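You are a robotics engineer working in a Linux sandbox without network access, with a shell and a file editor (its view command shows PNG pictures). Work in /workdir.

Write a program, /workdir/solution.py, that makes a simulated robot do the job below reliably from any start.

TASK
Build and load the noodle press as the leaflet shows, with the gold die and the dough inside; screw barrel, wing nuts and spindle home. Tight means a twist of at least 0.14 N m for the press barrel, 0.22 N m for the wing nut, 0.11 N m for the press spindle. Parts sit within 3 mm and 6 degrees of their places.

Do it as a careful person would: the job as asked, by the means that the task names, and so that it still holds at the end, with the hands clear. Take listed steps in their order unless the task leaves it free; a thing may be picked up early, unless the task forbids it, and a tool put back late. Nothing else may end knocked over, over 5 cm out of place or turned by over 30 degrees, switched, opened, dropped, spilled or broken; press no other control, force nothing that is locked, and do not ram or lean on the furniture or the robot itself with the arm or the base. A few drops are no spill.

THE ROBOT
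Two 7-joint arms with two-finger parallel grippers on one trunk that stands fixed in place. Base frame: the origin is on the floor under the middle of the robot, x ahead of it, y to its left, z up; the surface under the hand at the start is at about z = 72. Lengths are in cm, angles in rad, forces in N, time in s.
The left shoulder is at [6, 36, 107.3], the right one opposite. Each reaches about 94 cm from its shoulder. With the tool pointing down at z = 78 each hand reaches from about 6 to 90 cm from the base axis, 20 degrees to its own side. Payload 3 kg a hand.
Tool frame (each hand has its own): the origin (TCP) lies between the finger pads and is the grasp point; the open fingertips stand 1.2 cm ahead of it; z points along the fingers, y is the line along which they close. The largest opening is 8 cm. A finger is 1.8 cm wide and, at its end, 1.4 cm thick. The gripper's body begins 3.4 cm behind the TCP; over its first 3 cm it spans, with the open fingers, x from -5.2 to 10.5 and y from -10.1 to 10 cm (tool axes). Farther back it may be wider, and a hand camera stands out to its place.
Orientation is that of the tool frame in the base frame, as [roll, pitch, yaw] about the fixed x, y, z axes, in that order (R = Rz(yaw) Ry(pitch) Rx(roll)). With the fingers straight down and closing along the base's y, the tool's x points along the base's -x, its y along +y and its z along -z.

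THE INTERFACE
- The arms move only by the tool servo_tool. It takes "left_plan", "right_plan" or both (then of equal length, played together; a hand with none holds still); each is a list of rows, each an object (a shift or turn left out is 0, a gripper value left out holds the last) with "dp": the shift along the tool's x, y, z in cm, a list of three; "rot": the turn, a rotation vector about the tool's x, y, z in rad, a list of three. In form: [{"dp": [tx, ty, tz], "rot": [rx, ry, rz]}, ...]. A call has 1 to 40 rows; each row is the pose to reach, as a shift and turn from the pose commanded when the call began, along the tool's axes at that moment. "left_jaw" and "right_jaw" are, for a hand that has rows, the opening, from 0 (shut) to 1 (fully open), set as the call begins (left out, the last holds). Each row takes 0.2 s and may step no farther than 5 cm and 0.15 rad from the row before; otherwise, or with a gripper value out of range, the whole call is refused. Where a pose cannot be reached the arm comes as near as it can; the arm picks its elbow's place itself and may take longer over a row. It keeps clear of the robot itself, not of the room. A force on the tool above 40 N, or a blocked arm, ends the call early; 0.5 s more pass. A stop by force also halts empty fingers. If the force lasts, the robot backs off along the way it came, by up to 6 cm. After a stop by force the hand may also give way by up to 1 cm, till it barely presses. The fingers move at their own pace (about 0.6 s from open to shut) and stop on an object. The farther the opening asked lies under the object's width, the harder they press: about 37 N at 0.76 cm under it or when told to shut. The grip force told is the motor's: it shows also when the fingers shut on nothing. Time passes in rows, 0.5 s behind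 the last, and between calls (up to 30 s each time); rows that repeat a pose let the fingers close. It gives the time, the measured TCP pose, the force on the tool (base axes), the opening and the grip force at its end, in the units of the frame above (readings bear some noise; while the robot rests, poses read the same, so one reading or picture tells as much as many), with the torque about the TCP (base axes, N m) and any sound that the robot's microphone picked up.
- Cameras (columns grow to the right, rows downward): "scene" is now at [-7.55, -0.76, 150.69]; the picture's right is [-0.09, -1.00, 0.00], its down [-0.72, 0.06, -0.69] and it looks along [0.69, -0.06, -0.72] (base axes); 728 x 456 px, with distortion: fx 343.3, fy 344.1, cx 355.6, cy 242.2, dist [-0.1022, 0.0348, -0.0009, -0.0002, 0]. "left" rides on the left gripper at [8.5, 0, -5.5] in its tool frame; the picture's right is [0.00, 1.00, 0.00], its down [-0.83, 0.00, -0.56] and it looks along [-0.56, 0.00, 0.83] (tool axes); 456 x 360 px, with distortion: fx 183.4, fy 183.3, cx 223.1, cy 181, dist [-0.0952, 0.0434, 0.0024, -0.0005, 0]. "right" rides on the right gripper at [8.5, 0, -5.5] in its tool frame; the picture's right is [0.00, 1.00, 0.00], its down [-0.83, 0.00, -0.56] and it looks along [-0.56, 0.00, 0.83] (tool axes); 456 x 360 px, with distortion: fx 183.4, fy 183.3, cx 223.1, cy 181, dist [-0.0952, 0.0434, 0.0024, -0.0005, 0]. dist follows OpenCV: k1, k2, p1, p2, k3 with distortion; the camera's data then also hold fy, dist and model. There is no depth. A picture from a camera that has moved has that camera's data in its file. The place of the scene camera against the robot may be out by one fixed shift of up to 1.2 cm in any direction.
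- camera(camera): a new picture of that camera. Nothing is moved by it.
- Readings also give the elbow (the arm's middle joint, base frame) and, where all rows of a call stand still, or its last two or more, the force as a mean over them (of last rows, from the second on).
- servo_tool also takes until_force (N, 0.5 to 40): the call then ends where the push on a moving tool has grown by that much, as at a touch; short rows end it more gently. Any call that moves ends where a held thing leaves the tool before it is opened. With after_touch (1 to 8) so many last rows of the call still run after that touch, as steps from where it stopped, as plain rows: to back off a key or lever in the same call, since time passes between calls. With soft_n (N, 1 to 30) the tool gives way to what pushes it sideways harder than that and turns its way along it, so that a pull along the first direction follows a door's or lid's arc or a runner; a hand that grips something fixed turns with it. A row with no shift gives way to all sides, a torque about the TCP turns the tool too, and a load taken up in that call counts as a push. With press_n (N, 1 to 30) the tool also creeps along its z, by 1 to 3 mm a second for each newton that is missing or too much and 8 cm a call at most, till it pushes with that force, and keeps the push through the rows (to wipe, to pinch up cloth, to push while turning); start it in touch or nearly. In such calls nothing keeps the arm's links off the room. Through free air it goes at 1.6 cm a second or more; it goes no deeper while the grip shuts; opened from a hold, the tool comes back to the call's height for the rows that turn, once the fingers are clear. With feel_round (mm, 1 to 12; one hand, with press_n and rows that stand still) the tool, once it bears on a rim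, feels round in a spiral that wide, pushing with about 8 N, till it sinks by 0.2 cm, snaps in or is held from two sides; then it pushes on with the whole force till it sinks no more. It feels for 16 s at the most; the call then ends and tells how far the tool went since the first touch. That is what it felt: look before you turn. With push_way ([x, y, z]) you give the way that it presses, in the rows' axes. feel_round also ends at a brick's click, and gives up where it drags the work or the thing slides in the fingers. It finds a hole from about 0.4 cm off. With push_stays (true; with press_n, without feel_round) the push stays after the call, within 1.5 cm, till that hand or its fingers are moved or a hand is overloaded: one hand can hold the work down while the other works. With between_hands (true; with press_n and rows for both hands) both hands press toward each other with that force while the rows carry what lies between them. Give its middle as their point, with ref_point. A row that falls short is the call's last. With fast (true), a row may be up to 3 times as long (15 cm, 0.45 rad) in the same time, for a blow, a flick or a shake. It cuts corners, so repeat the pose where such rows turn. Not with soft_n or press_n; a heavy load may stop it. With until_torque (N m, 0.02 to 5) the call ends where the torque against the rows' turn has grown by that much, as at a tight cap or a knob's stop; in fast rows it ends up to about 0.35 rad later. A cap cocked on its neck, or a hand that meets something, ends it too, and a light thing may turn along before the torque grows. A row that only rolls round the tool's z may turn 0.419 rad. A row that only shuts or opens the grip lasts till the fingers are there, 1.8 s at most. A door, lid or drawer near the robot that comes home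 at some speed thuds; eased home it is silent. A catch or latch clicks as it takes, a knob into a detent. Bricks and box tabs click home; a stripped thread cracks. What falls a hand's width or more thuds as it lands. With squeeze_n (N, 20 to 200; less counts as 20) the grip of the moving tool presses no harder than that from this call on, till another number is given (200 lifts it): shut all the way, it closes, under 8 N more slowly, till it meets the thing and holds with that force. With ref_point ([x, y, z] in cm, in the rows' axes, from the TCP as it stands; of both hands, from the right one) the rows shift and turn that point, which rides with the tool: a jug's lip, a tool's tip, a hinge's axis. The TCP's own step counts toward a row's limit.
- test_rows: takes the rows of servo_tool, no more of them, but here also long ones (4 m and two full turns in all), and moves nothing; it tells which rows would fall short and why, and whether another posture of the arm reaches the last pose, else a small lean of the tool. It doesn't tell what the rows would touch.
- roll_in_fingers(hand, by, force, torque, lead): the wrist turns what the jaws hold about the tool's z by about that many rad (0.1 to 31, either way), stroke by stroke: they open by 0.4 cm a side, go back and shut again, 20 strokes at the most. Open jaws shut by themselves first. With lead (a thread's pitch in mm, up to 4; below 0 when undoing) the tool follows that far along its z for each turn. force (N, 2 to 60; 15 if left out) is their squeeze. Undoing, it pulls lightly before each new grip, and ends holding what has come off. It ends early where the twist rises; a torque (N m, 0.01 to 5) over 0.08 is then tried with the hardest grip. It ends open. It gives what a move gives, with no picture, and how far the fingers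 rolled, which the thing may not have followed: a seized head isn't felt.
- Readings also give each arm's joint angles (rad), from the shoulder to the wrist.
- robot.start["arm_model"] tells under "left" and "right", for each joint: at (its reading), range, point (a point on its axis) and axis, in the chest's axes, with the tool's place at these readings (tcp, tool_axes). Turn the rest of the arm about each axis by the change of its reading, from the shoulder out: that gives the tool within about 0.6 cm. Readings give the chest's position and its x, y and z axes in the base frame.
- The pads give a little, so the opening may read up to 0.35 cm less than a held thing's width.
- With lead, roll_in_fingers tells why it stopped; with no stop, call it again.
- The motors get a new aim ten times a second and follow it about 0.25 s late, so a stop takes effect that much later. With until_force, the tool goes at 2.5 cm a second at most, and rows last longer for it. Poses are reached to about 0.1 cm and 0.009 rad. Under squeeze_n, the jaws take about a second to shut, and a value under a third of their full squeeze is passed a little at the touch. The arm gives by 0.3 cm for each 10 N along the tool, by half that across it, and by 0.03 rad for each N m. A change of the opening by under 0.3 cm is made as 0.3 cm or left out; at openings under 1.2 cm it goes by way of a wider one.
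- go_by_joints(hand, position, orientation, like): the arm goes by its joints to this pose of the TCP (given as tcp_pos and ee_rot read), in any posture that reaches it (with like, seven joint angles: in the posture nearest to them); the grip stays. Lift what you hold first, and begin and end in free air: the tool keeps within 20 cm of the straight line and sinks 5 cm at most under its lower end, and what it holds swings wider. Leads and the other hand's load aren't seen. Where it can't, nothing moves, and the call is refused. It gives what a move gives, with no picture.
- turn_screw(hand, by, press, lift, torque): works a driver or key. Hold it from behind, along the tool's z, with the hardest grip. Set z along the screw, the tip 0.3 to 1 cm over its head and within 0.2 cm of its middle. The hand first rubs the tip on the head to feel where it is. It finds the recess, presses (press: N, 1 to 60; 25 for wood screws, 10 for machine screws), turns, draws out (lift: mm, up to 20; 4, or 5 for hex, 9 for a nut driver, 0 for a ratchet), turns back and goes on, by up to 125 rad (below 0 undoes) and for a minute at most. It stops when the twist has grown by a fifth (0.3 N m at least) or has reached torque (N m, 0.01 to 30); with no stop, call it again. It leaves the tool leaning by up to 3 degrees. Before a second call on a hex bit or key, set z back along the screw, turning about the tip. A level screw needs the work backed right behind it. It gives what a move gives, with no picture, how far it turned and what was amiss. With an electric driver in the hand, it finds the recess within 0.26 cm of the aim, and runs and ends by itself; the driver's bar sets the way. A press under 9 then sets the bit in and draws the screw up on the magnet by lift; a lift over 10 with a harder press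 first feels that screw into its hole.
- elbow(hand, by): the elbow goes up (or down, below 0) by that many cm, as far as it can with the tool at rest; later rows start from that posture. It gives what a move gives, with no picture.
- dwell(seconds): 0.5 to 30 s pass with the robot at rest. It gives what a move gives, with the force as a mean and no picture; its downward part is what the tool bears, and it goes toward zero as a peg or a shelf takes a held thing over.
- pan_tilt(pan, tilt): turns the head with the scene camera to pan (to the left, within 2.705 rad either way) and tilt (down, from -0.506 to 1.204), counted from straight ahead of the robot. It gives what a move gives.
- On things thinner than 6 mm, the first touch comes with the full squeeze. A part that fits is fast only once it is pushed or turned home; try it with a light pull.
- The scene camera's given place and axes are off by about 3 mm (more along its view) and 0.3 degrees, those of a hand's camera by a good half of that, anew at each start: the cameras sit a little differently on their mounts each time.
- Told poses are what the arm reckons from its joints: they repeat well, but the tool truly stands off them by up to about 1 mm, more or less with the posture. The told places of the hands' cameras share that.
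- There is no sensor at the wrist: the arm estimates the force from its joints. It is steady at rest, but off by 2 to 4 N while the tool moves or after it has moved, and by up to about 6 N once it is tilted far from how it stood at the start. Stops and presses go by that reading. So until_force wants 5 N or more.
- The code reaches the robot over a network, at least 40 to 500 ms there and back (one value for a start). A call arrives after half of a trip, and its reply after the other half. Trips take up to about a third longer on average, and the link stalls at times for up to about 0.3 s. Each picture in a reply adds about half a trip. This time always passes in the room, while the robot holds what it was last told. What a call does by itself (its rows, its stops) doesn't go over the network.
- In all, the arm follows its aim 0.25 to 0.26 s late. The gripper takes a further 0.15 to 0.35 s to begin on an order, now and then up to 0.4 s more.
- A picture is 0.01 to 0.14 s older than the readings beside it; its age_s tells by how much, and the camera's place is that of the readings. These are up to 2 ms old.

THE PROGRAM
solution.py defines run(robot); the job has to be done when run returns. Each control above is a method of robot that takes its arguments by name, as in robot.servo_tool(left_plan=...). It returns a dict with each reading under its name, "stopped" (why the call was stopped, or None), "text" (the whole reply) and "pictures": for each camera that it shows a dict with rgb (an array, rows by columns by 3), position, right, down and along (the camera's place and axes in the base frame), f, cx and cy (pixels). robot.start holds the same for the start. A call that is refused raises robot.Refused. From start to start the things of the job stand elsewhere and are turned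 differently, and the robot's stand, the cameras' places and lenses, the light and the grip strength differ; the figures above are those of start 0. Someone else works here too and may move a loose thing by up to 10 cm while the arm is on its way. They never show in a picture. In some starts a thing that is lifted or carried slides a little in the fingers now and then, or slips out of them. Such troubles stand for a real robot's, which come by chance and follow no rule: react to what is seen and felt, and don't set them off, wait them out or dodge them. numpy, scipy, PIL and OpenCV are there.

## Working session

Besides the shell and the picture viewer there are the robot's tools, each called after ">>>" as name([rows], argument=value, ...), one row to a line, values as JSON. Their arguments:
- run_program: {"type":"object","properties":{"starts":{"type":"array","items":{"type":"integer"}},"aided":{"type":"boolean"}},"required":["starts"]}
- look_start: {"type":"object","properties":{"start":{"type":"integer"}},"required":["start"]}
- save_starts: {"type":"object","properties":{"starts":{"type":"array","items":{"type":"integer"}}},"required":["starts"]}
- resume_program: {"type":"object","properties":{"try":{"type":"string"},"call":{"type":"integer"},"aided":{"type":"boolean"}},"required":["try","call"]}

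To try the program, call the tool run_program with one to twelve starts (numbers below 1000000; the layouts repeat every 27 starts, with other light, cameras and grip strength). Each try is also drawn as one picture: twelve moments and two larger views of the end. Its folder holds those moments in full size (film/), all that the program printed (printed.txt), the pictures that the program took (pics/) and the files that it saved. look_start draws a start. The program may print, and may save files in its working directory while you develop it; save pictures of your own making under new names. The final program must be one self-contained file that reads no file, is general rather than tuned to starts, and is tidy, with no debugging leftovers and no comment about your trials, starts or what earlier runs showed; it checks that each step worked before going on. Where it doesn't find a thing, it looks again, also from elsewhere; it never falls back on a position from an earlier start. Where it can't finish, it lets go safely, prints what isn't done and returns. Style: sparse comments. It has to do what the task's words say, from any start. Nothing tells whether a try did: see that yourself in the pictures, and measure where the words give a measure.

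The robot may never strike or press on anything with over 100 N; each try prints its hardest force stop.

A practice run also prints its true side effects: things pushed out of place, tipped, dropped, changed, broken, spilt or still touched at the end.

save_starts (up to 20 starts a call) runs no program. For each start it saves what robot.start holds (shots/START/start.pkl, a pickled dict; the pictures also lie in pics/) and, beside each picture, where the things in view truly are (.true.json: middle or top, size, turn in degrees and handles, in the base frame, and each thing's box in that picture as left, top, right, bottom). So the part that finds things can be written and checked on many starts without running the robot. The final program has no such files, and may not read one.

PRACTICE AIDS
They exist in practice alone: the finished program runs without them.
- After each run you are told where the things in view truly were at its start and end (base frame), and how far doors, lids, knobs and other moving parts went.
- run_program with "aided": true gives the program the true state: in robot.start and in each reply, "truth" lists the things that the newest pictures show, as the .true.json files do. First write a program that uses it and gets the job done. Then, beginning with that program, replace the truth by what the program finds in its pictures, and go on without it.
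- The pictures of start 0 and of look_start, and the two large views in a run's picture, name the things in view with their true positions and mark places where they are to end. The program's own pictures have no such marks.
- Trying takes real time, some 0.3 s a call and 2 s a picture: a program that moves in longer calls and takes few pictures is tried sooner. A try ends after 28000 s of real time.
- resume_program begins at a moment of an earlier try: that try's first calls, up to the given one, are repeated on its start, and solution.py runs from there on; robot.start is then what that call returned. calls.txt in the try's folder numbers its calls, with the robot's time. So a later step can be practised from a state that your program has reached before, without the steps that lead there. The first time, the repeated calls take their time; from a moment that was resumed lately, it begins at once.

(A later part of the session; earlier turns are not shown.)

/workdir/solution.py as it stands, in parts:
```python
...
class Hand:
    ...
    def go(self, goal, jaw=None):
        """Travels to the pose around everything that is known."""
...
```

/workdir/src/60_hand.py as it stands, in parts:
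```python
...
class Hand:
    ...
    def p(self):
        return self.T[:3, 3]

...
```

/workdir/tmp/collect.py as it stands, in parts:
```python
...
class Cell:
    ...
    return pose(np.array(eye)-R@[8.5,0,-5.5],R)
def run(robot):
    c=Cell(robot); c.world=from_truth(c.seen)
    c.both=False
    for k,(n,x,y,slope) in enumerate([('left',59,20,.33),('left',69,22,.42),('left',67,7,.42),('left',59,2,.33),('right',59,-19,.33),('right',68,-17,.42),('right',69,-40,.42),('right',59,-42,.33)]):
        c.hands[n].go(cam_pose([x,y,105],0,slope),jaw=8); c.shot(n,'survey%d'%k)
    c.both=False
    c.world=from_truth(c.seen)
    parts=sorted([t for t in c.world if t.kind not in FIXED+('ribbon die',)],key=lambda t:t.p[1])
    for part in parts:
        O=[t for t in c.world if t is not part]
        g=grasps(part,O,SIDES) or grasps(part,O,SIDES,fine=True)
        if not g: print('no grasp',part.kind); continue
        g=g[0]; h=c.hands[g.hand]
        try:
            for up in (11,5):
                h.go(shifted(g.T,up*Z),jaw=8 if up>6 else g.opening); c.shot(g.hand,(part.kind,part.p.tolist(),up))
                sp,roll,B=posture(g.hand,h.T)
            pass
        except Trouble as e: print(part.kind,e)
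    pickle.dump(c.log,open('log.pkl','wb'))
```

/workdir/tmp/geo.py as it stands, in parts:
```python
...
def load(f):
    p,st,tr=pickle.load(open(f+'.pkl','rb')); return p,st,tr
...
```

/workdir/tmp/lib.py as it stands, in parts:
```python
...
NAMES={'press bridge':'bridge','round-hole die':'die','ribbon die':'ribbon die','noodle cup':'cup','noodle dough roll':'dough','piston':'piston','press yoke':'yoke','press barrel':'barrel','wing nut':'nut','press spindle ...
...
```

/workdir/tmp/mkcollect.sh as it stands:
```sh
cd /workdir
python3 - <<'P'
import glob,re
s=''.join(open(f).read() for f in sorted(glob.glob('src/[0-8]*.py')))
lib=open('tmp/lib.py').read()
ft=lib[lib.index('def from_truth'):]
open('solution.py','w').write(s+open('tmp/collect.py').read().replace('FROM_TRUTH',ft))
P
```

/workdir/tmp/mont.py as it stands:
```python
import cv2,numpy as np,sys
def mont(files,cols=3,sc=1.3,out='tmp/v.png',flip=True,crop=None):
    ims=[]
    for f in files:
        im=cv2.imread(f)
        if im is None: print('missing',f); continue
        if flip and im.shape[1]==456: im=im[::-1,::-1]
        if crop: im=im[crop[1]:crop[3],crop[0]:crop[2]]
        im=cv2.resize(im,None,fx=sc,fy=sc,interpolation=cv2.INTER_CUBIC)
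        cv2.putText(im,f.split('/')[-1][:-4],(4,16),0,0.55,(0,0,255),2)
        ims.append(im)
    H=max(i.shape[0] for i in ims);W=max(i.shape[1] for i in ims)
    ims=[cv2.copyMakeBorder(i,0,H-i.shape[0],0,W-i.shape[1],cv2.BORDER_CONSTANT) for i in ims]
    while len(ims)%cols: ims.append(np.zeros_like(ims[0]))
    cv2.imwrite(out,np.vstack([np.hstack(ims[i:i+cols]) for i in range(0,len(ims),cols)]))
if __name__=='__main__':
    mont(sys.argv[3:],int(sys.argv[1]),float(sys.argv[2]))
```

>>> run_program(starts=[27,28,29,30], aided=true)

```text
start 27: the program crashed; ended at 22 s after 18 calls; force stops 0; side effects: none; picture: runs/031_start27/film.png
truly, at the start (base frame, cm): press bridge middle [82.0, 23.5, 74.6], turned -90.0 degrees; round-hole die middle [87.2, 12.5, 73.1], turned -177.0 degrees; noodle cup middle [61.1, 2.1, 74.4], turned -32.0 degrees; noodle dough roll middle [86.0, -14.4, 74.2], turned -19.0 degrees; piston middle [75.1, -12.4, 74.1], turned 2.0 degrees; press yoke middle [73.0, 23.5, 74.4], turned -90.0 degrees; press barrel middle [66.0, -30.7, 75.4], turned 126.0 degrees; wing nut middle [64.9, 14.4, 73.4], turned -23.0 degrees; wing nut middle [56.5, 16.1, 72.8], turned 147.0 degrees; press spindle middle [88.5, -29.5, 73.9], turned 52.0 degrees; ribbon die middle [64.0, 27.0, 73.1], turned -90.0 degrees; noodle press kit board middle [73.0, 2.0, 73.7], turned -90.0 degrees; press stand middle [77.5, 2.0, 81.7], turned -90.0 degrees
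truly, at the end (base frame, cm): press bridge middle [82.0, 23.5, 74.6], turned -90.0 degrees; round-hole die middle [87.2, 12.5, 73.1], turned -177.0 degrees; noodle cup middle [61.1, 2.1, 74.4], turned -32.0 degrees; noodle dough roll middle [86.0, -14.4, 74.2], turned -19.0 degrees; piston middle [75.1, -12.4, 74.1], turned 2.0 degrees; press yoke middle [73.0, 23.5, 74.4], turned -90.0 degrees; press barrel middle [66.0, -30.7, 75.4], turned 126.0 degrees; wing nut middle [64.9, 14.4, 73.4], turned -23.0 degrees; wing nut middle [56.5, 16.1, 72.8], turned 147.0 degrees; press spindle middle [88.5, -29.5, 73.9], turned 52.0 degrees; ribbon die middle [64.0, 27.0, 73.1], turned -90.0 degrees
truly, parts that move: pasta roller crank turns from 0 (shut) to 360 (open) degrees: -0 at the start, -0 to -0 on the way, -0 at the end; table drawer twelve slides from 0 (shut) to 270 (open) mm: 0 at the start, 0 to 0 on the way, 0 at the end
Traceback (most recent call last):
  File "solution.py", line 818, in run
    c.world=from_truth(c.seen)
            ~~~~~~~~~~^^^^^^^^
  File "solution.py", line 778, in from_truth
    k=NAMES.get(t['name']); c=np.array(t['centre'],float); yaw=np.radians(t['yaw']); tl=np.radians(t['tilt'])
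                                                                          ~^^^^^^^
KeyError: 'yaw'

start 28: the program crashed; ended at 21 s after 18 calls; force stops 0; side effects: none; picture: runs/031_start28/film.png
truly, at the start (base frame, cm): press bridge middle [82.0, 18.5, 74.6], turned -90.0 degrees; round-hole die middle [66.6, 6.4, 73.1], turned 66.0 degrees; noodle cup middle [59.2, -29.9, 74.4], turned 147.0 degrees; noodle dough roll middle [56.1, -14.4, 73.6], turned -68.0 degrees; piston middle [58.8, -8.0, 74.1], turned -18.0 degrees; press yoke middle [64.4, 17.5, 73.8], turned -130.0 degrees; press barrel middle [86.7, -35.8, 75.3], turned 136.0 degrees; wing nut middle [88.9, 6.3, 72.8], turned -2.0 degrees; wing nut middle [68.1, -7.5, 73.4], turned -172.0 degrees; press spindle middle [72.4, -33.4, 74.5], turned 154.0 degrees; ribbon die middle [63.2, 22.8, 73.1], turned -92.0 degrees; press stand middle [77.5, -3.0, 81.7], turned -90.0 degrees; noodle press kit board middle [73.0, -3.0, 73.7], turned -90.0 degrees
truly, at the end (base frame, cm): press bridge middle [82.0, 18.5, 74.6], turned -90.0 degrees; round-hole die middle [66.6, 6.4, 73.1], turned 66.0 degrees; noodle cup middle [59.2, -29.9, 74.4], turned 147.0 degrees; noodle dough roll middle [56.1, -14.4, 73.6], turned -68.0 degrees; piston middle [58.8, -8.0, 74.1], turned -18.0 degrees; press yoke middle [64.4, 17.5, 73.8], turned -130.0 degrees; press barrel middle [86.7, -35.8, 75.3], turned 136.0 degrees; wing nut middle [88.9, 6.3, 72.8], turned -2.0 degrees; wing nut middle [68.1, -7.5, 73.4], turned -172.0 degrees; press spindle middle [72.4, -33.4, 74.5], turned 154.0 degrees; ribbon die middle [63.2, 22.8, 73.1], turned -92.0 degrees
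truly, parts that move: pasta roller crank turns from 0 (shut) to 360 (open) degrees: -0 at the start, -0 to -0 on the way, -0 at the end
Traceback (most recent call last):
  File "solution.py", line 818, in run
    c.world=from_truth(c.seen)
            ~~~~~~~~~~^^^^^^^^
  File "solution.py", line 778, in from_truth
    k=NAMES.get(t['name']); c=np.array(t['centre'],float); yaw=np.radians(t['yaw']); tl=np.radians(t['tilt'])
                                                                          ~^^^^^^^
KeyError: 'yaw'

start 29: the program crashed; ended at 27 s after 18 calls; force stops 0; side effects: none; picture: runs/031_start29/film.png
truly, at the start (base frame, cm): press bridge middle [64.5, 14.8, 74.4], turned -97.0 degrees; round-hole die middle [64.0, 14.0, 73.1], turned -90.0 degrees; noodle cup middle [85.4, -34.6, 74.4], turned 100.0 degrees; noodle dough roll middle [56.6, -29.9, 73.9], turned -96.0 degrees; piston middle [57.1, -16.5, 73.9], turned 149.0 degrees; press yoke middle [80.0, 17.7, 74.4], turned -92.0 degrees; press barrel middle [74.5, -31.8, 75.5], turned -108.0 degrees; wing nut middle [63.3, -1.1, 73.4], turned -176.0 degrees; wing nut middle [86.9, -9.3, 73.4], turned -165.0 degrees; press spindle middle [91.2, -16.2, 73.4], turned -34.0 degrees; ribbon die middle [64.0, 22.0, 73.1], turned -90.0 degrees; noodle press kit board middle [73.0, -3.0, 73.7], turned -90.0 degrees; press stand middle [77.5, -3.0, 81.7], turned -90.0 degrees
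truly, at the end (base frame, cm): press bridge middle [64.5, 14.8, 74.4], turned -97.0 degrees; round-hole die middle [64.0, 14.0, 73.1], turned -90.0 degrees; noodle cup middle [85.4, -34.6, 74.4], turned 100.0 degrees; noodle dough roll middle [56.6, -29.9, 73.9], turned -96.0 degrees; piston middle [57.1, -16.5, 73.9], turned 149.0 degrees; press yoke middle [80.0, 17.7, 74.4], turned -92.0 degrees; press barrel middle [74.5, -31.8, 75.5], turned -108.0 degrees; wing nut middle [63.3, -1.1, 73.4], turned -176.0 degrees; wing nut middle [86.9, -9.3, 73.4], turned -165.0 degrees; press spindle middle [91.2, -16.2, 73.4], turned -34.0 degrees
Traceback (most recent call last):
  File "solution.py", line 818, in run
    c.world=from_truth(c.seen)
            ~~~~~~~~~~^^^^^^^^
  File "solution.py", line 778, in from_truth
    k=NAMES.get(t['name']); c=np.array(t['centre'],float); yaw=np.radians(t['yaw']); tl=np.radians(t['tilt'])
                                                                          ~^^^^^^^
KeyError: 'yaw'

start 30: the program crashed; ended at 25 s after 18 calls; force stops 0; side effects: none; picture: runs/031_start30/film.png
truly, at the start (base frame, cm): press bridge middle [82.0, 18.5, 74.6], turned -90.0 degrees; round-hole die middle [64.6, 16.5, 73.1], turned -89.0 degrees; noodle cup middle [68.5, -26.1, 74.4], turned -170.0 degrees; noodle dough roll middle [85.4, -38.6, 73.6], turned 91.0 degrees; piston middle [61.0, -35.9, 73.9], turned 118.0 degrees; press yoke middle [67.1, 14.5, 73.7], turned 35.0 degrees; press barrel middle [56.3, -27.2, 75.3], turned -116.0 degrees; wing nut middle [62.3, -4.4, 73.4], turned 21.0 degrees; wing nut middle [68.0, -11.3, 73.4], turned 108.0 degrees; press spindle middle [61.4, -12.0, 74.5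], turned -150.0 degrees; ribbon die middle [64.0, 22.0, 73.1], turned -90.0 degrees; press stand middle [77.5, -3.0, 81.7], turned -90.0 degrees; noodle press kit board middle [73.0, -3.0, 73.7], turned -90.0 degrees
truly, at the end (base frame, cm): press bridge middle [82.0, 18.5, 74.6], turned -90.0 degrees; round-hole die middle [64.6, 16.5, 73.1], turned -89.0 degrees; noodle cup middle [68.5, -26.1, 74.4], turned -170.0 degrees; noodle dough roll middle [85.4, -38.6, 73.6], turned 91.0 degrees; piston middle [61.0, -35.9, 73.9], turned 118.0 degrees; press yoke middle [67.1, 14.5, 73.7], turned 35.0 degrees; press barrel middle [56.3, -27.2, 75.3], turned -116.0 degrees; wing nut middle [62.3, -4.4, 73.4], turned 21.0 degrees; wing nut middle [68.0, -11.3, 73.4], turned 108.0 degrees; press spindle middle [61.4, -12.0, 74.5], turned -150.0 degrees
truly, parts that move: pasta roller crank turns from 0 (shut) to 360 (open) degrees: -0 at the start, -0 to -0 on the way, -0 at the end
Traceback (most recent call last):
  File "solution.py", line 818, in run
    c.world=from_truth(c.seen)
            ~~~~~~~~~~^^^^^^^^
  File "solution.py", line 778, in from_truth
    k=NAMES.get(t['name']); c=np.array(t['centre'],float); yaw=np.radians(t['yaw']); tl=np.radians(t['tilt'])
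                                                                          ~^^^^^^^
KeyError: 'yaw'
```

```bash
cd /workdir; ls runs/031_start27/pics | head -8; python3 - <<'E'
import json,glob
seen=set()
for f in glob.glob('shots/*/pics/*.true.json')+glob.glob('runs/031*/pics/*.true.json'):
    T=json.load(open(f)); T=T['things'] if isinstance(T,dict) else T
    for t in T:
        k=(t['name'],tuple(sorted(t)))
        if k not in seen and 'yaw' not in t: seen.add(k); print(t)
E
sed -i "s/k=NAMES.get(t\['name'\]); c=np.array/k=NAMES.get(t['name'])\n        if k in (None,'board') or 'yaw' not in t: continue\n        c=np.array/" tmp/lib.py
python3 - <<'E'
s=open('/workdir/tmp/collect.py').read()
s=s.replace("def run(robot):\n    c=Cell(robot);","def run(robot):\n    c=Cell(robot)\n    try: go(c)\n    except Exception as e: print('EXC',repr(e))\n    pickle.dump(c.log,open('log.pkl','wb'))\ndef go(c):\n    c.x=0;")
open('/workdir/tmp/collect.py','w').write(s)
E
bash tmp/mkcollect.sh; python3 -c "import ast;ast.parse(open('/workdir/solution.py').read())"; python3 tmp/mont.py 4 0.8 runs/031_start27/pics/00[1-9]*t.png runs/031_start27/pics/01*t.png
```

```text
000_left.json
000_left.png
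000_right.json
000_right.png
000_scene.json
000_scene.png
003_left.json
003_left.png
```

View /workdir/tmp/v.png

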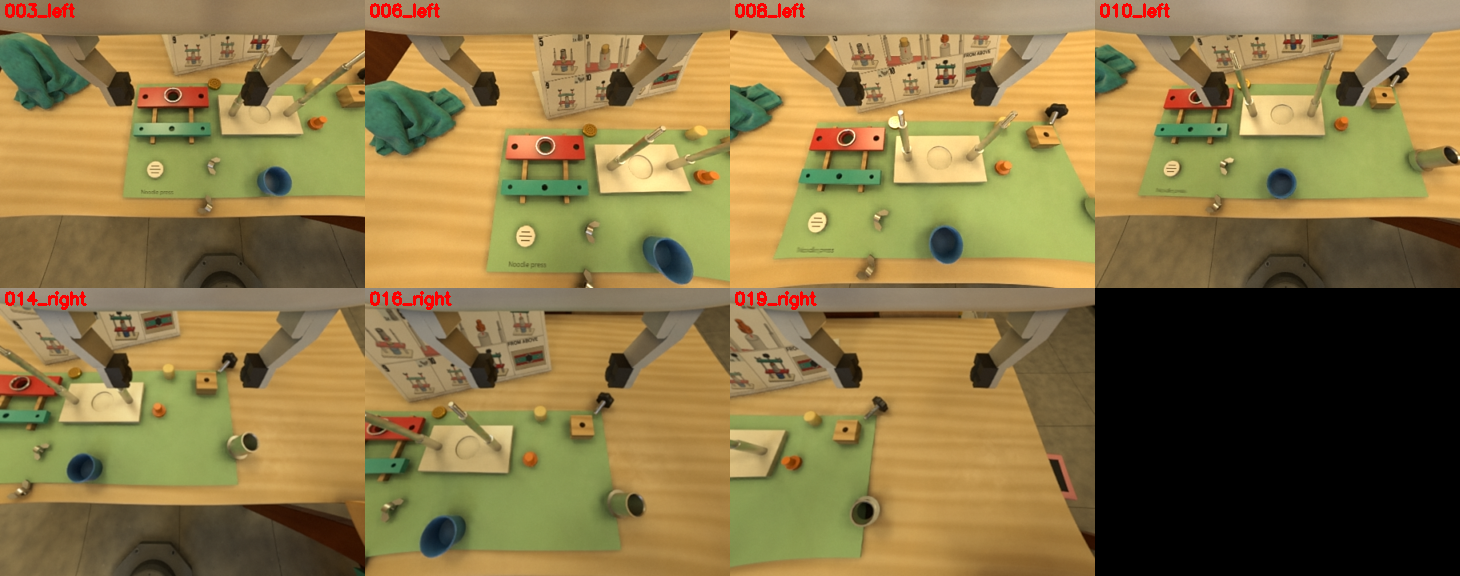

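>>> run_program(starts=[27,28,29,30,31,32,33,34,35,36,37,38], aided=true)

```text
start 27: the program ran to its end; ended at 102 s after 64 calls; force stops 0; side effects: none; picture: runs/032_start27/film.png
truly, at the start (base frame, cm): press bridge middle [82.0, 23.5, 74.6], turned -90.0 degrees; round-hole die middle [87.2, 12.5, 73.1], turned -177.0 degrees; noodle cup middle [61.1, 2.1, 74.4], turned -32.0 degrees; noodle dough roll middle [86.0, -14.4, 74.2], turned -19.0 degrees; piston middle [75.1, -12.4, 74.1], turned 2.0 degrees; press yoke middle [73.0, 23.5, 74.4], turned -90.0 degrees; press barrel middle [66.0, -30.7, 75.4], turned 126.0 degrees; wing nut middle [64.9, 14.4, 73.4], turned -23.0 degrees; wing nut middle [56.5, 16.1, 72.8], turned 147.0 degrees; press spindle middle [88.5, -29.5, 73.9], turned 52.0 degrees; ribbon die middle [64.0, 27.0, 73.1], turned -90.0 degrees; noodle press kit board middle [73.0, 2.0, 73.7], turned -90.0 degrees; press stand middle [77.5, 2.0, 81.7], turned -90.0 degrees
truly, at the end (base frame, cm): press bridge middle [82.0, 23.5, 74.6], turned -90.0 degrees; round-hole die middle [87.2, 12.5, 73.1], turned -177.0 degrees; noodle cup middle [61.1, 2.1, 74.4], turned -32.0 degrees; noodle dough roll middle [86.0, -14.4, 74.2], turned -19.0 degrees; piston middle [75.1, -12.4, 74.1], turned 2.0 degrees; press yoke middle [73.0, 23.5, 74.4], turned -90.0 degrees; press barrel middle [66.0, -30.7, 75.4], turned 126.0 degrees; wing nut middle [64.9, 14.4, 73.4], turned -23.0 degrees; wing nut middle [56.5, 16.1, 72.8], turned 147.0 degrees; press spindle middle [88.5, -29.5, 73.9], turned 52.0 degrees; ribbon die middle [64.0, 27.0, 73.1], turned -90.0 degrees; press stand middle [77.5, 2.0, 81.7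], turned -90.0 degrees; noodle press kit board middle [73.0, 2.0, 73.7], turned -90.0 degrees; pasta roller crank middle [26.9, -74.9, 88.2], turned to -0.0 degrees (shut 0.0, open 360.0); noodle press leaflet middle [105.9, 5.8, 85.3], turned -74.0 degrees; table drawer twelve middle [21.7, -70.3, 67.1], slid to 0.0 (shut 0.0, open 27.0)
truly, parts that move: pasta roller crank turns from 0 (shut) to 360 (open) degrees: -0 at the start, -0 to -0 on the way, -0 at the end; table drawer twelve slides from 0 (shut) to 270 (open) mm: 0 at the start, 0 to 0 on the way, 0 at the end

start 28: the program ran to its end; ended at 69 s after 55 calls; force stops 0; side effects: none; picture: runs/032_start28/film.png
truly, at the start (base frame, cm): press bridge middle [82.0, 18.5, 74.6], turned -90.0 degrees; round-hole die middle [66.6, 6.4, 73.1], turned 66.0 degrees; noodle cup middle [59.2, -29.9, 74.4], turned 147.0 degrees; noodle dough roll middle [56.1, -14.4, 73.6], turned -68.0 degrees; piston middle [58.8, -8.0, 74.1], turned -18.0 degrees; press yoke middle [64.4, 17.5, 73.8], turned -130.0 degrees; press barrel middle [86.7, -35.8, 75.3], turned 136.0 degrees; wing nut middle [88.9, 6.3, 72.8], turned -2.0 degrees; wing nut middle [68.1, -7.5, 73.4], turned -172.0 degrees; press spindle middle [72.4, -33.4, 74.5], turned 154.0 degrees; ribbon die middle [63.2, 22.8, 73.1], turned -92.0 degrees; press stand middle [77.5, -3.0, 81.7], turned -90.0 degrees; noodle press kit board middle [73.0, -3.0, 73.7], turned -90.0 degrees
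truly, at the end (base frame, cm): press bridge middle [82.0, 18.5, 74.6], turned -90.0 degrees; round-hole die middle [66.6, 6.4, 73.1], turned 66.0 degrees; noodle cup middle [59.2, -29.9, 74.4], turned 147.0 degrees; noodle dough roll middle [56.1, -14.4, 73.6], turned -68.0 degrees; piston middle [58.8, -8.0, 74.1], turned -18.0 degrees; press yoke middle [64.4, 17.5, 73.8], turned -130.0 degrees; press barrel middle [86.7, -35.8, 75.3], turned 136.0 degrees; wing nut middle [88.9, 6.3, 72.8], turned -2.0 degrees; wing nut middle [68.1, -7.5, 73.4], turned -172.0 degrees; press spindle middle [72.4, -33.4, 74.5], turned 154.0 degrees; ribbon die middle [63.2, 22.8, 73.1], turned -92.0 degrees; press stand middle [77.5, -3.0, 81.7], turned -90.0 degrees; noodle press kit board middle [73.0, -3.0, 73.7], turned -90.0 degrees; noodle press leaflet middle [109.0, -2.5, 85.3], turned -82.0 degrees; pasta roller crank middle [26.9, -79.9, 88.2], turned to -0.0 degrees (shut 0.0, open 360.0)
truly, parts that move: pasta roller crank turns from 0 (shut) to 360 (open) degrees: -0 at the start, -0 to -0 on the way, -0 at the end
no grasp nut

start 29: the program ran to its end; ended at 82 s after 51 calls; force stops 0; side effects: none; picture: runs/032_start29/film.png
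truly, at the start (base frame, cm): press bridge middle [64.5, 14.8, 74.4], turned -97.0 degrees; round-hole die middle [64.0, 14.0, 73.1], turned -90.0 degrees; noodle cup middle [85.4, -34.6, 74.4], turned 100.0 degrees; noodle dough roll middle [56.6, -29.9, 73.9], turned -96.0 degrees; piston middle [57.1, -16.5, 73.9], turned 149.0 degrees; press yoke middle [80.0, 17.7, 74.4], turned -92.0 degrees; press barrel middle [74.5, -31.8, 75.5], turned -108.0 degrees; wing nut middle [63.3, -1.1, 73.4], turned -176.0 degrees; wing nut middle [86.9, -9.3, 73.4], turned -165.0 degrees; press spindle middle [91.2, -16.2, 73.4], turned -34.0 degrees; ribbon die middle [64.0, 22.0, 73.1], turned -90.0 degrees; noodle press kit board middle [73.0, -3.0, 73.7], turned -90.0 degrees; press stand middle [77.5, -3.0, 81.7], turned -90.0 degrees
truly, at the end (base frame, cm): press bridge middle [64.5, 14.8, 74.4], turned -97.0 degrees; round-hole die middle [64.0, 14.0, 73.1], turned -90.0 degrees; noodle cup middle [85.4, -34.6, 74.4], turned 100.0 degrees; noodle dough roll middle [56.6, -29.9, 73.9], turned -96.0 degrees; piston middle [57.1, -16.5, 73.9], turned 149.0 degrees; press yoke middle [80.0, 17.7, 74.4], turned -92.0 degrees; press barrel middle [74.5, -31.8, 75.5], turned -108.0 degrees; wing nut middle [63.3, -1.1, 73.4], turned -176.0 degrees; wing nut middle [86.9, -9.3, 73.4], turned -165.0 degrees; press spindle middle [91.2, -16.2, 73.4], turned -34.0 degrees; ribbon die middle [64.0, 22.0, 73.1], turned -90.0 degrees; press stand middle [77.5, -3.0, 81.7], turned -90.0 degrees; noodle press kit board middle [73.0, -3.0, 73.7], turned -90.0 degrees; noodle press leaflet middle [105.7, 1.3, 85.3], turned -96.0 degrees
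no grasp nut
no grasp die

start 30: the program ran to its end; ended at 86 s after 60 calls; force stops 0; side effects: none; picture: runs/032_start30/film.png
truly, at the start (base frame, cm): press bridge middle [82.0, 18.5, 74.6], turned -90.0 degrees; round-hole die middle [64.6, 16.5, 73.1], turned -89.0 degrees; noodle cup middle [68.5, -26.1, 74.4], turned -170.0 degrees; noodle dough roll middle [85.4, -38.6, 73.6], turned 91.0 degrees; piston middle [61.0, -35.9, 73.9], turned 118.0 degrees; press yoke middle [67.1, 14.5, 73.7], turned 35.0 degrees; press barrel middle [56.3, -27.2, 75.3], turned -116.0 degrees; wing nut middle [62.3, -4.4, 73.4], turned 21.0 degrees; wing nut middle [68.0, -11.3, 73.4], turned 108.0 degrees; press spindle middle [61.4, -12.0, 74.5], turned -150.0 degrees; ribbon die middle [64.0, 22.0, 73.1], turned -90.0 degrees; press stand middle [77.5, -3.0, 81.7], turned -90.0 degrees; noodle press kit board middle [73.0, -3.0, 73.7], turned -90.0 degrees
truly, at the end (base frame, cm): press bridge middle [82.0, 18.5, 74.6], turned -90.0 degrees; round-hole die middle [64.6, 16.5, 73.1], turned -89.0 degrees; noodle cup middle [68.5, -26.1, 74.4], turned -170.0 degrees; noodle dough roll middle [85.4, -38.6, 73.6], turned 91.0 degrees; piston middle [61.0, -35.9, 73.9], turned 118.0 degrees; press yoke middle [67.1, 14.5, 73.7], turned 35.0 degrees; press barrel middle [56.3, -27.2, 75.3], turned -116.0 degrees; wing nut middle [62.3, -4.4, 73.4], turned 21.0 degrees; wing nut middle [68.0, -11.3, 73.4], turned 108.0 degrees; press spindle middle [61.4, -12.0, 74.5], turned -150.0 degrees; ribbon die middle [64.0, 22.0, 73.1], turned -90.0 degrees; press stand middle [77.5, -3.0, 81.7], turned -90.0 degrees; noodle press kit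 board middle [73.0, -3.0, 73.7], turned -90.0 degrees; noodle press leaflet middle [108.5, -6.0, 85.3], turned -93.0 degrees; teal class t-shirt middle [90.3, 53.4, 75.2], its own corners (two of the hem, then the upper outer ends) [[82.4, 53.0, 72.1], [89.6, 53.8, 72.1], [95.2, 43.6, 72.1], [84.8, 61.1, 72.1]], the middle of its top edge [98.7, 51.2, 72.5], 21% lying open; pasta roller crank middle [26.9, -79.9, 88.2], turned to -0.0 degrees (shut 0.0, open 360.0)
truly, parts that move: pasta roller crank turns from 0 (shut) to 360 (open) degrees: -0 at the start, -0 to -0 on the way, -0 at the end

start 31: the program ran to its end; ended at 68 s after 53 calls; force stops 0; side effects: none; picture: runs/032_start31/film.png
truly, at the start (base frame, cm): press bridge middle [82.0, 13.5, 74.6], turned -90.0 degrees; round-hole die middle [62.4, 0.1, 73.1], turned 101.0 degrees; noodle cup middle [70.8, -41.3, 74.2], turned -74.0 degrees; noodle dough roll middle [73.1, -31.5, 74.2], turned 106.0 degrees; piston middle [56.9, -26.1, 73.8], turned 178.0 degrees; press yoke middle [65.8, 5.4, 73.2], turned -87.0 degrees; press barrel middle [89.0, -11.6, 75.4], turned 101.0 degrees; wing nut middle [87.3, -4.2, 73.4], turned 174.0 degrees; wing nut middle [59.9, -16.1, 73.4], turned -155.0 degrees; press spindle middle [61.8, -8.7, 74.5], turned -58.0 degrees; ribbon die middle [64.0, 17.0, 73.1], turned -90.0 degrees; press stand middle [77.5, -8.0, 81.7], turned -90.0 degrees; noodle press kit board middle [73.0, -8.0, 73.7], turned -90.0 degrees
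truly, at the end (base frame, cm): press bridge middle [82.0, 13.5, 74.6], turned -90.0 degrees; round-hole die middle [62.4, 0.1, 73.1], turned 101.0 degrees; noodle cup middle [70.8, -41.3, 74.2], turned -74.0 degrees; noodle dough roll middle [73.1, -31.5, 74.2], turned 106.0 degrees; piston middle [56.9, -26.1, 73.8], turned 178.0 degrees; press yoke middle [65.8, 5.4, 73.2], turned -87.0 degrees; press barrel middle [89.0, -11.6, 75.4], turned 101.0 degrees; wing nut middle [87.3, -4.2, 73.4], turned 174.0 degrees; wing nut middle [59.9, -16.1, 73.4], turned -155.0 degrees; press spindle middle [61.8, -8.7, 74.5], turned -58.0 degrees; ribbon die middle [64.0, 17.0, 73.1], turned -90.0 degrees; press stand middle [77.5, -8.0, 81.7], turned -90.0 degrees; noodle press kit board middle [73.0, -8.0, 73.7], turned -90.0 degrees; noodle press leaflet middle [106.9, -2.3, 85.3], turned -98.0 degrees; teal class t-shirt middle [90.3, 48.4, 75.2], its own corners (two of the hem, then the upper outer ends) [[82.4, 48.0, 72.1], [89.6, 48.8, 72.1], [95.2, 38.6, 72.1], [84.8, 56.1, 72.1]], the middle of its top edge [98.7, 46.2, 72.5], 21% lying open; pasta roller crank middle [26.9, -84.9, 88.2], turned to -0.0 degrees (shut 0.0, open 360.0)
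truly, parts that move: pasta roller crank turns from 0 (shut) to 360 (open) degrees: -0 at the start, -0 to -0 on the way, -0 at the end
no grasp barrel
no grasp nut

start 32: the program ran to its end; ended at 71 s after 55 calls; force stops 0; side effects: none; picture: runs/032_start32/film.png
truly, at the start (base frame, cm): press bridge middle [82.0, 13.5, 74.6], turned -90.0 degrees; round-hole die middle [87.3, 13.6, 73.1], turned 145.0 degrees; noodle cup middle [88.7, -12.7, 74.3], turned 14.0 degrees; noodle dough roll middle [60.7, -10.9, 74.2], turned 42.0 degrees; piston middle [69.0, -23.5, 74.1], turned 93.0 degrees; press yoke middle [63.2, 10.2, 73.7], turned -19.0 degrees; press barrel middle [59.7, -1.4, 75.5], turned -128.0 degrees; wing nut middle [66.6, -0.2, 73.4], turned 65.0 degrees; wing nut middle [76.1, 14.7, 73.4], turned 86.0 degrees; press spindle middle [84.8, -45.1, 73.9], turned -65.0 degrees; ribbon die middle [64.0, 17.0, 73.1], turned -90.0 degrees; noodle press kit board middle [73.0, -8.0, 73.7], turned -90.0 degrees; press stand middle [77.5, -8.0, 81.7], turned -90.0 degrees
truly, at the end (base frame, cm): press bridge middle [82.0, 13.5, 74.6], turned -90.0 degrees; round-hole die middle [87.3, 13.6, 73.1], turned 145.0 degrees; noodle cup middle [88.7, -12.7, 74.3], turned 14.0 degrees; noodle dough roll middle [60.7, -10.9, 74.2], turned 42.0 degrees; piston middle [69.0, -23.5, 74.1], turned 93.0 degrees; press yoke middle [63.2, 10.2, 73.7], turned -19.0 degrees; press barrel middle [59.7, -1.4, 75.5], turned -128.0 degrees; wing nut middle [66.6, -0.2, 73.4], turned 65.0 degrees; wing nut middle [76.1, 14.7, 73.4], turned 86.0 degrees; press spindle middle [84.8, -45.1, 73.9], turned -65.0 degrees; ribbon die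 middle [64.0, 17.0, 73.1], turned -90.0 degrees; press stand middle [77.5, -8.0, 81.7], turned -90.0 degrees; noodle press kit board middle [73.0, -8.0, 73.7], turned -90.0 degrees; noodle press leaflet middle [108.2, -9.7, 85.3], turned -94.0 degrees; pasta roller crank middle [26.9, -84.9, 88.2], turned to -0.0 degrees (shut 0.0, open 360.0); small tier middle [78.5, 10.0, 35.4], turned -90.0 degrees
truly, parts that move: pasta roller crank turns from 0 (shut) to 360 (open) degrees: -0 at the start, -0 to -0 on the way, -0 at the end
no grasp cup

start 33: the program ran to its end; ended at 87 s after 62 calls; force stops 0; side effects: none; picture: runs/032_start33/film.png
truly, at the start (base frame, cm): press bridge middle [82.0, 18.5, 74.6], turned -90.0 degrees; round-hole die middle [68.6, 11.6, 73.1], turned -84.0 degrees; noodle cup middle [66.7, -18.4, 74.4], turned 114.0 degrees; noodle dough roll middle [64.6, -38.9, 73.6], turned -96.0 degrees; piston middle [74.7, -29.7, 74.1], turned -58.0 degrees; press yoke middle [64.2, 15.6, 73.8], turned -180.0 degrees; press barrel middle [75.5, -18.2, 75.5], turned -142.0 degrees; wing nut middle [64.0, 5.9, 73.4], turned 12.0 degrees; wing nut middle [59.2, -36.3, 72.8], turned -173.0 degrees; press spindle middle [85.5, -24.4, 74.5], turned -155.0 degrees; ribbon die middle [64.0, 22.0, 73.1], turned -90.0 degrees; press stand middle [77.5, -3.0, 81.7], turned -90.0 degrees; noodle press kit board middle [73.0, -3.0, 73.7], turned -90.0 degrees
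truly, at the end (base frame, cm): press bridge middle [82.0, 18.5, 74.6], turned -90.0 degrees; round-hole die middle [68.6, 11.6, 73.1], turned -84.0 degrees; noodle cup middle [66.7, -18.4, 74.4], turned 114.0 degrees; noodle dough roll middle [69.4, -40.5, 73.6], turned -95.0 degrees; piston middle [74.7, -29.7, 74.1], turned -58.0 degrees; press yoke middle [64.2, 15.6, 73.8], turned -180.0 degrees; press barrel middle [75.5, -18.2, 75.5], turned -142.0 degrees; wing nut middle [64.0, 5.9, 73.4], turned 12.0 degrees; wing nut middle [59.2, -36.3, 72.8], turned -173.0 degrees; press spindle middle [85.5, -24.4, 74.5], turned -155.0 degrees; ribbon die middle [64.0, 22.0, 73.1], turned -90.0 degrees; press stand middle [77.5, -3.0, 81.7], turned -90.0 degrees; noodle press leaflet middle [105.7, 8.7, 85.3], turned -79.0 degrees; noodle press kit board middle [73.0, -3.0, 73.7], turned -90.0 degrees; teal class t-shirt middle [90.3, 53.4, 75.2], its own corners (two of the hem, then the upper outer ends) [[82.4, 53.0, 72.1], [89.6, 53.8, 72.1], [95.2, 43.6, 72.1], [84.8, 61.1, 72.1]], the middle of its top edge [98.7, 51.2, 72.5], 21% lying open
truly, parts that move: pasta roller crank turns from 0 (shut) to 360 (open) degrees: -0 at the start, -0 to -0 on the way, -0 at the end

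start 34: the program ran to its end; ended at 90 s after 55 calls; force stops 0; side effects: none; picture: runs/032_start34/film.png
truly, at the start (base frame, cm): press bridge middle [82.0, 13.5, 74.6], turned -90.0 degrees; round-hole die middle [62.7, -3.7, 73.1], turned 148.0 degrees; noodle cup middle [63.5, -40.7, 74.3], turned 12.0 degrees; noodle dough roll middle [58.5, -31.3, 74.2], turned -34.0 degrees; piston middle [56.6, -19.7, 73.8], turned -100.0 degrees; press yoke middle [65.3, 4.1, 73.2], turned 101.0 degrees; press barrel middle [84.8, -24.1, 75.5], turned 6.0 degrees; wing nut middle [89.7, -9.3, 72.8], turned -167.0 degrees; wing nut middle [56.5, 8.1, 72.8], turned 170.0 degrees; press spindle middle [75.6, -37.4, 74.5], turned 77.0 degrees; ribbon die middle [64.0, 17.0, 73.1], turned -90.0 degrees; press stand middle [77.5, -8.0, 81.7], turned -90.0 degrees; noodle press kit board middle [73.0, -8.0, 73.7], turned -90.0 degrees
truly, at the end (base frame, cm): press bridge middle [82.0, 13.5, 74.6], turned -90.0 degrees; round-hole die middle [62.7, -3.7, 73.1], turned 148.0 degrees; noodle cup middle [63.5, -40.7, 74.3], turned 12.0 degrees; noodle dough roll middle [58.5, -31.3, 74.2], turned -34.0 degrees; piston middle [56.6, -19.7, 73.8], turned -100.0 degrees; press yoke middle [65.3, 4.1, 73.2], turned 101.0 degrees; press barrel middle [84.8, -24.1, 75.5], turned 6.0 degrees; wing nut middle [89.7, -9.3, 72.8], turned -167.0 degrees; wing nut middle [56.5, 8.1, 72.8], turned 170.0 degrees; press spindle middle [75.6, -37.4, 74.5], turned 77.0 degrees; ribbon die middle [64.0, 17.0, 73.1], turned -90.0 degrees; press stand middle [77.5, -8.0, 81.7], turned -90.0 degrees; noodle press kit board middle [73.0, -8.0, 73.7], turned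 -90.0 degrees; teal class t-shirt middle [90.3, 48.4, 75.2], its own corners (two of the hem, then the upper outer ends) [[82.4, 48.0, 72.1], [89.6, 48.8, 72.1], [95.2, 38.6, 72.1], [84.8, 56.1, 72.1]], the middle of its top edge [98.7, 46.2, 72.5], 21% lying open; noodle press leaflet middle [108.4, -12.6, 85.3], turned -87.0 degrees; pasta roller crank middle [26.9, -84.9, 88.2], turned to -0.0 degrees (shut 0.0, open 360.0)
truly, parts that move: pasta roller crank turns from 0 (shut) to 360 (open) degrees: -0 at the start, -0 to -0 on the way, -0 at the end
no grasp nut

start 35: the program ran to its end; ended at 76 s after 58 calls; force stops 0; side effects: none; picture: runs/032_start35/film.png
truly, at the start (base frame, cm): press bridge middle [82.0, 23.5, 74.6], turned -90.0 degrees; round-hole die middle [73.2, 21.8, 73.1], turned 156.0 degrees; noodle cup middle [70.0, -26.5, 74.4], turned 54.0 degrees; noodle dough roll middle [85.0, -35.5, 73.6], turned -170.0 degrees; piston middle [62.4, -12.1, 74.1], turned -114.0 degrees; press yoke middle [89.7, 13.7, 72.9], turned 84.0 degrees; press barrel middle [61.0, -24.6, 75.5], turned -76.0 degrees; wing nut middle [69.6, 1.1, 73.4], turned -90.0 degrees; wing nut middle [74.6, -15.8, 73.4], turned -3.0 degrees; press spindle middle [85.4, -14.9, 74.5], turned -117.0 degrees; ribbon die middle [64.0, 27.0, 73.1], turned -90.0 degrees; press stand middle [77.5, 2.0, 81.7], turned -90.0 degrees; noodle press kit board middle [73.0, 2.0, 73.7], turned -90.0 degrees
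truly, at the end (base frame, cm): press bridge middle [82.0, 23.5, 74.6], turned -90.0 degrees; round-hole die middle [73.2, 21.8, 73.1], turned 156.0 degrees; noodle cup middle [70.0, -26.5, 74.4], turned 54.0 degrees; noodle dough roll middle [85.0, -35.5, 73.6], turned -170.0 degrees; piston middle [62.4, -12.1, 74.1], turned -114.0 degrees; press yoke middle [89.7, 13.7, 72.9], turned 84.0 degrees; press barrel middle [61.0, -24.6, 75.5], turned -76.0 degrees; wing nut middle [69.6, 1.1, 73.4], turned -90.0 degrees; wing nut middle [74.6, -15.8, 73.4], turned -3.0 degrees; press spindle middle [85.4, -14.9, 74.5], turned -117.0 degrees; ribbon die middle [64.0, 27.0, 73.1], turned -90.0 degrees; press stand middle [77.5, 2.0, 81.7], turned -90.0 degrees; noodle press kit board middle [73.0, 2.0, 73.7], turned -90.0 degrees; noodle press leaflet middle [107.9, 9.3, 85.3], turned -97.0 degrees; pasta roller crank middle [26.9, -74.9, 88.2], turned to -0.0 degrees (shut 0.0, open 360.0)
truly, parts that move: pasta roller crank turns from 0 (shut) to 360 (open) degrees: -0 at the start, -0 to -0 on the way, -0 at the end; table drawer twelve slides from 0 (shut) to 270 (open) mm: 0 at the start, 0 to 0 on the way, 0 at the end
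no grasp yoke

start 36: the program ran to its end; ended at 75 s after 59 calls; force stops 0; side effects: none; picture: runs/032_start36/film.png
truly, at the start (base frame, cm): press bridge middle [83.0, 17.1, 74.6], turned 148.0 degrees; round-hole die middle [68.7, 12.0, 73.1], turned -113.0 degrees; noodle cup middle [60.3, -9.6, 74.4], turned -107.0 degrees; noodle dough roll middle [58.4, -31.0, 74.2], turned 105.0 degrees; piston middle [67.7, -13.9, 74.1], turned 123.0 degrees; press yoke middle [65.4, 16.1, 73.9], turned 89.0 degrees; press barrel middle [89.4, -34.1, 75.2], turned -178.0 degrees; wing nut middle [71.4, 18.5, 73.4], turned 82.0 degrees; wing nut middle [72.3, -31.1, 73.4], turned 49.0 degrees; press spindle middle [79.9, -38.2, 73.9], turned 16.0 degrees; ribbon die middle [64.0, 22.0, 73.1], turned -90.0 degrees; noodle press kit board middle [73.0, -3.0, 73.7], turned -90.0 degrees; press stand middle [77.5, -3.0, 81.7], turned -90.0 degrees
truly, at the end (base frame, cm): press bridge middle [83.0, 17.1, 74.6], turned 148.0 degrees; round-hole die middle [68.7, 12.0, 73.1], turned -113.0 degrees; noodle cup middle [60.3, -9.6, 74.4], turned -107.0 degrees; noodle dough roll middle [58.4, -31.0, 74.2], turned 105.0 degrees; piston middle [67.7, -13.9, 74.1], turned 123.0 degrees; press yoke middle [65.4, 16.1, 73.9], turned 89.0 degrees; press barrel middle [89.4, -34.1, 75.2], turned -178.0 degrees; wing nut middle [71.4, 18.5, 73.4], turned 82.0 degrees; wing nut middle [72.3, -31.1, 73.4], turned 49.0 degrees; press spindle middle [79.9, -38.2, 73.9], turned 16.0 degrees; ribbon die middle [64.0, 22.0, 73.1], turned -90.0 degrees; press stand middle [77.5, -3.0, 81.7], turned -90.0 degrees; noodle press kit board middle [73.0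, -3.0, 73.7], turned -90.0 degrees; pasta roller crank middle [26.9, -79.9, 88.2], turned to -0.0 degrees (shut 0.0, open 360.0); teal class t-shirt middle [90.3, 53.4, 75.2], its own corners (two of the hem, then the upper outer ends) [[82.4, 53.0, 72.1], [89.6, 53.8, 72.1], [95.2, 43.6, 72.1], [84.8, 61.1, 72.1]], the middle of its top edge [98.7, 51.2, 72.5], 21% lying open; noodle press leaflet middle [108.6, -2.8, 85.3], turned -90.0 degrees
truly, parts that move: pasta roller crank turns from 0 (shut) to 360 (open) degrees: -0 at the start, -0 to -0 on the way, -0 at the end

start 37: the program ran to its end; ended at 89 s after 59 calls; force stops 0; side effects: none; picture: runs/032_start37/film.png
truly, at the start (base frame, cm): press bridge middle [82.0, 18.5, 74.6], turned -90.0 degrees; round-hole die middle [67.9, -0.1, 73.1], turned -175.0 degrees; noodle cup middle [60.8, -28.8, 74.4], turned -52.0 degrees; noodle dough roll middle [60.6, -10.0, 74.2], turned 176.0 degrees; piston middle [68.8, -34.5, 74.1], turned 101.0 degrees; press yoke middle [69.1, 16.6, 74.3], turned -35.0 degrees; press barrel middle [89.9, -32.8, 75.2], turned 19.0 degrees; wing nut middle [64.4, 5.7, 73.4], turned 82.0 degrees; wing nut middle [59.1, -36.3, 72.7], turned -34.0 degrees; press spindle middle [76.5, -30.0, 74.5], turned 163.0 degrees; noodle press kit board middle [73.0, -3.0, 73.7], turned -90.0 degrees; press stand middle [77.5, -3.0, 81.7], turned -90.0 degrees; ribbon die middle [64.0, 22.0, 73.1], turned -90.0 degrees
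truly, at the end (base frame, cm): press bridge middle [82.0, 18.5, 74.6], turned -90.0 degrees; round-hole die middle [67.9, -0.1, 73.1], turned -175.0 degrees; noodle cup middle [60.8, -28.8, 74.4], turned -52.0 degrees; noodle dough roll middle [60.6, -10.0, 74.2], turned 176.0 degrees; piston middle [68.8, -34.5, 74.1], turned 101.0 degrees; press yoke middle [69.1, 16.6, 74.3], turned -35.0 degrees; press barrel middle [89.9, -32.8, 75.2], turned 19.0 degrees; wing nut middle [64.4, 5.7, 73.4], turned 82.0 degrees; wing nut middle [59.1, -36.3, 72.7], turned -34.0 degrees; press spindle middle [76.5, -30.0, 74.5], turned 163.0 degrees; ribbon die middle [64.0, 22.0, 73.1], turned -90.0 degrees; press stand middle [77.5, -3.0, 81.7], turned -90.0 degrees; noodle press kit board middle [73.0, -3.0, 73.7], turned -90.0 degrees; noodle press leaflet middle [102.8, 1.4, 85.3], turned -100.0 degrees; teal class t-shirt middle [90.3, 53.4, 75.2], its own corners (two of the hem, then the upper outer ends) [[82.4, 53.0, 72.1], [89.6, 53.8, 72.1], [95.2, 43.6, 72.1], [84.8, 61.1, 72.1]], the middle of its top edge [98.7, 51.2, 72.5], 21% lying open; pasta roller crank middle [26.9, -79.9, 88.2], turned to -0.0 degrees (shut 0.0, open 360.0)
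truly, parts that move: pasta roller crank turns from 0 (shut) to 360 (open) degrees: -0 at the start, -0 to -0 on the way, -0 at the end

start 38: the program ran to its end; ended at 77 s after 56 calls; force stops 0; side effects: none; picture: runs/032_start38/film.png
truly, at the start (base frame, cm): press bridge middle [82.0, 18.5, 74.6], turned -90.0 degrees; round-hole die middle [86.9, 3.6, 73.1], turned 170.0 degrees; noodle cup middle [70.6, -30.3, 74.4], turned 71.0 degrees; noodle dough roll middle [58.3, -23.2, 74.2], turned -2.0 degrees; piston middle [75.5, -20.8, 74.1], turned 13.0 degrees; press yoke middle [73.0, 18.5, 74.4], turned -90.0 degrees; press barrel middle [89.1, -14.6, 75.3], turned -90.0 degrees; wing nut middle [69.3, 11.4, 73.4], turned -89.0 degrees; wing nut middle [81.9, -19.7, 73.4], turned -173.0 degrees; press spindle middle [69.3, -22.7, 74.5], turned 87.0 degrees; ribbon die middle [64.0, 22.0, 73.1], turned -90.0 degrees; press stand middle [77.5, -3.0, 81.7], turned -90.0 degrees; noodle press kit board middle [73.0, -3.0, 73.7], turned -90.0 degrees
truly, at the end (base frame, cm): press bridge middle [82.0, 18.5, 74.6], turned -90.0 degrees; round-hole die middle [86.9, 3.6, 73.1], turned 170.0 degrees; noodle cup middle [70.6, -30.3, 74.4], turned 71.0 degrees; noodle dough roll middle [58.3, -23.2, 74.2], turned -2.0 degrees; piston middle [75.5, -20.8, 74.1], turned 13.0 degrees; press yoke middle [73.0, 18.5, 74.4], turned -90.0 degrees; press barrel middle [89.1, -14.6, 75.3], turned -90.0 degrees; wing nut middle [69.3, 11.4, 73.4], turned -89.0 degrees; wing nut middle [81.9, -19.7, 73.4], turned -173.0 degrees; press spindle middle [69.3, -22.7, 74.5], turned 87.0 degrees; ribbon die middle [64.0, 22.0, 73.1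], turned -90.0 degrees; press stand middle [77.5, -3.0, 81.7], turned -90.0 degrees; noodle press kit board middle [73.0, -3.0, 73.7], turned -90.0 degrees; noodle press leaflet middle [104.9, -12.7, 85.3], turned -84.0 degrees
truly, parts that move: pasta roller crank turns from 0 (shut) to 360 (open) degrees: -0 at the start, -0 to -0 on the way, -0 at the end
no grasp die
```

```bash
cd /workdir; cat > tmp/data.py <<'E'
exec(open('/workdir/tmp/lib.py').read())
def load(start,run='032'):
    L=pickle.load(open(f'/workdir/runs/{run}_start{start}/log.pkl','rb'))
    for e in L: e['pic']['rgb']=cv2.imdecode(e['pic']['png'],1)
    return L
def all_truth(L):
    seen=[]
    for e in L:
        for t in e['truth']:
            if t['name'] in NAMES and not any(o['name']==t['name'] and (t['name']!='wing nut' or np.allclose(o['centre'],t['centre'],atol=1)) for o in seen): seen.append(t)
    return seen
def sheet(ims,cols,path='/workdir/tmp/v.png'):
    h=max(i.shape[0] for i in ims); w=max(i.shape[1] for i in ims)
    rows=-(-len(ims)//cols); S=np.zeros((rows*h,cols*w,3),np.uint8)
    for k,i in enumerate(ims): S[k//cols*h:k//cols*h+i.shape[0],k%cols*w:k%cols*w+i.shape[1]]=i
    cv2.imwrite(path,S[...,::-1])
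E
cat > tmp/t.py <<'E'
exec(open('/workdir/tmp/data.py').read())
L=load(27)
print(len(L),[e['tag'] if isinstance(e['tag'],str) else (e['tag'][0],e['tag'][2]) for e in L]); p=L[0]['pic']; print({k:v for k,v in p.items() if k not in('rgb','png')})
print(L[0]['truth'][0])
ims=[]
for s in range(27,39):
    L=load(s); ims.append(L[4]['pic']['rgb'][::-1,::-1])
sheet(ims,4)
E
python3 tmp/t.py
```

```text
28 ['survey0', 'survey1', 'survey2', 'survey3', 'survey4', 'survey5', 'survey6', 'survey7', ('barrel', 11), ('barrel', 5), ('spindle', 11), ('spindle', 5), ('dough', 11), ('dough', 5), ('piston', 11), ('piston', 5), ('cup', 11), ('cup', 5), ('die', 11), ('die', 5), ('nut', 11), ('nut', 5), ('nut', 11), ('nut', 5), ('bridge', 11), ('bridge', 5), ('yoke', 11), ('yoke', 5)]
{'position': array([ 59.  ,  19.98, 105.09]), 'right': array([0.0019, 1.    , 0.0031]), 'down': array([ 0.9459, -0.0029,  0.3242]), 'along': array([ 0.3242,  0.0023, -0.9459]), 'f': 183.4, 'cx': 223.1, 'cy': 181.0, 'fy': 183.3, 'dist': array([-0.0952,  0.0434,  0.0024, -0.0005,  0.    ]), 'model': 'radial', 'age_s': 0.037}
{'name': 'press bridge', 'centre': [82.0, 23.5, 74.6], 'size': [17.6, 5.8, 1.6], 'yaw': -90.0, 'tilt': 0, 'foot_top_z': [73.8, 75.4]}
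```

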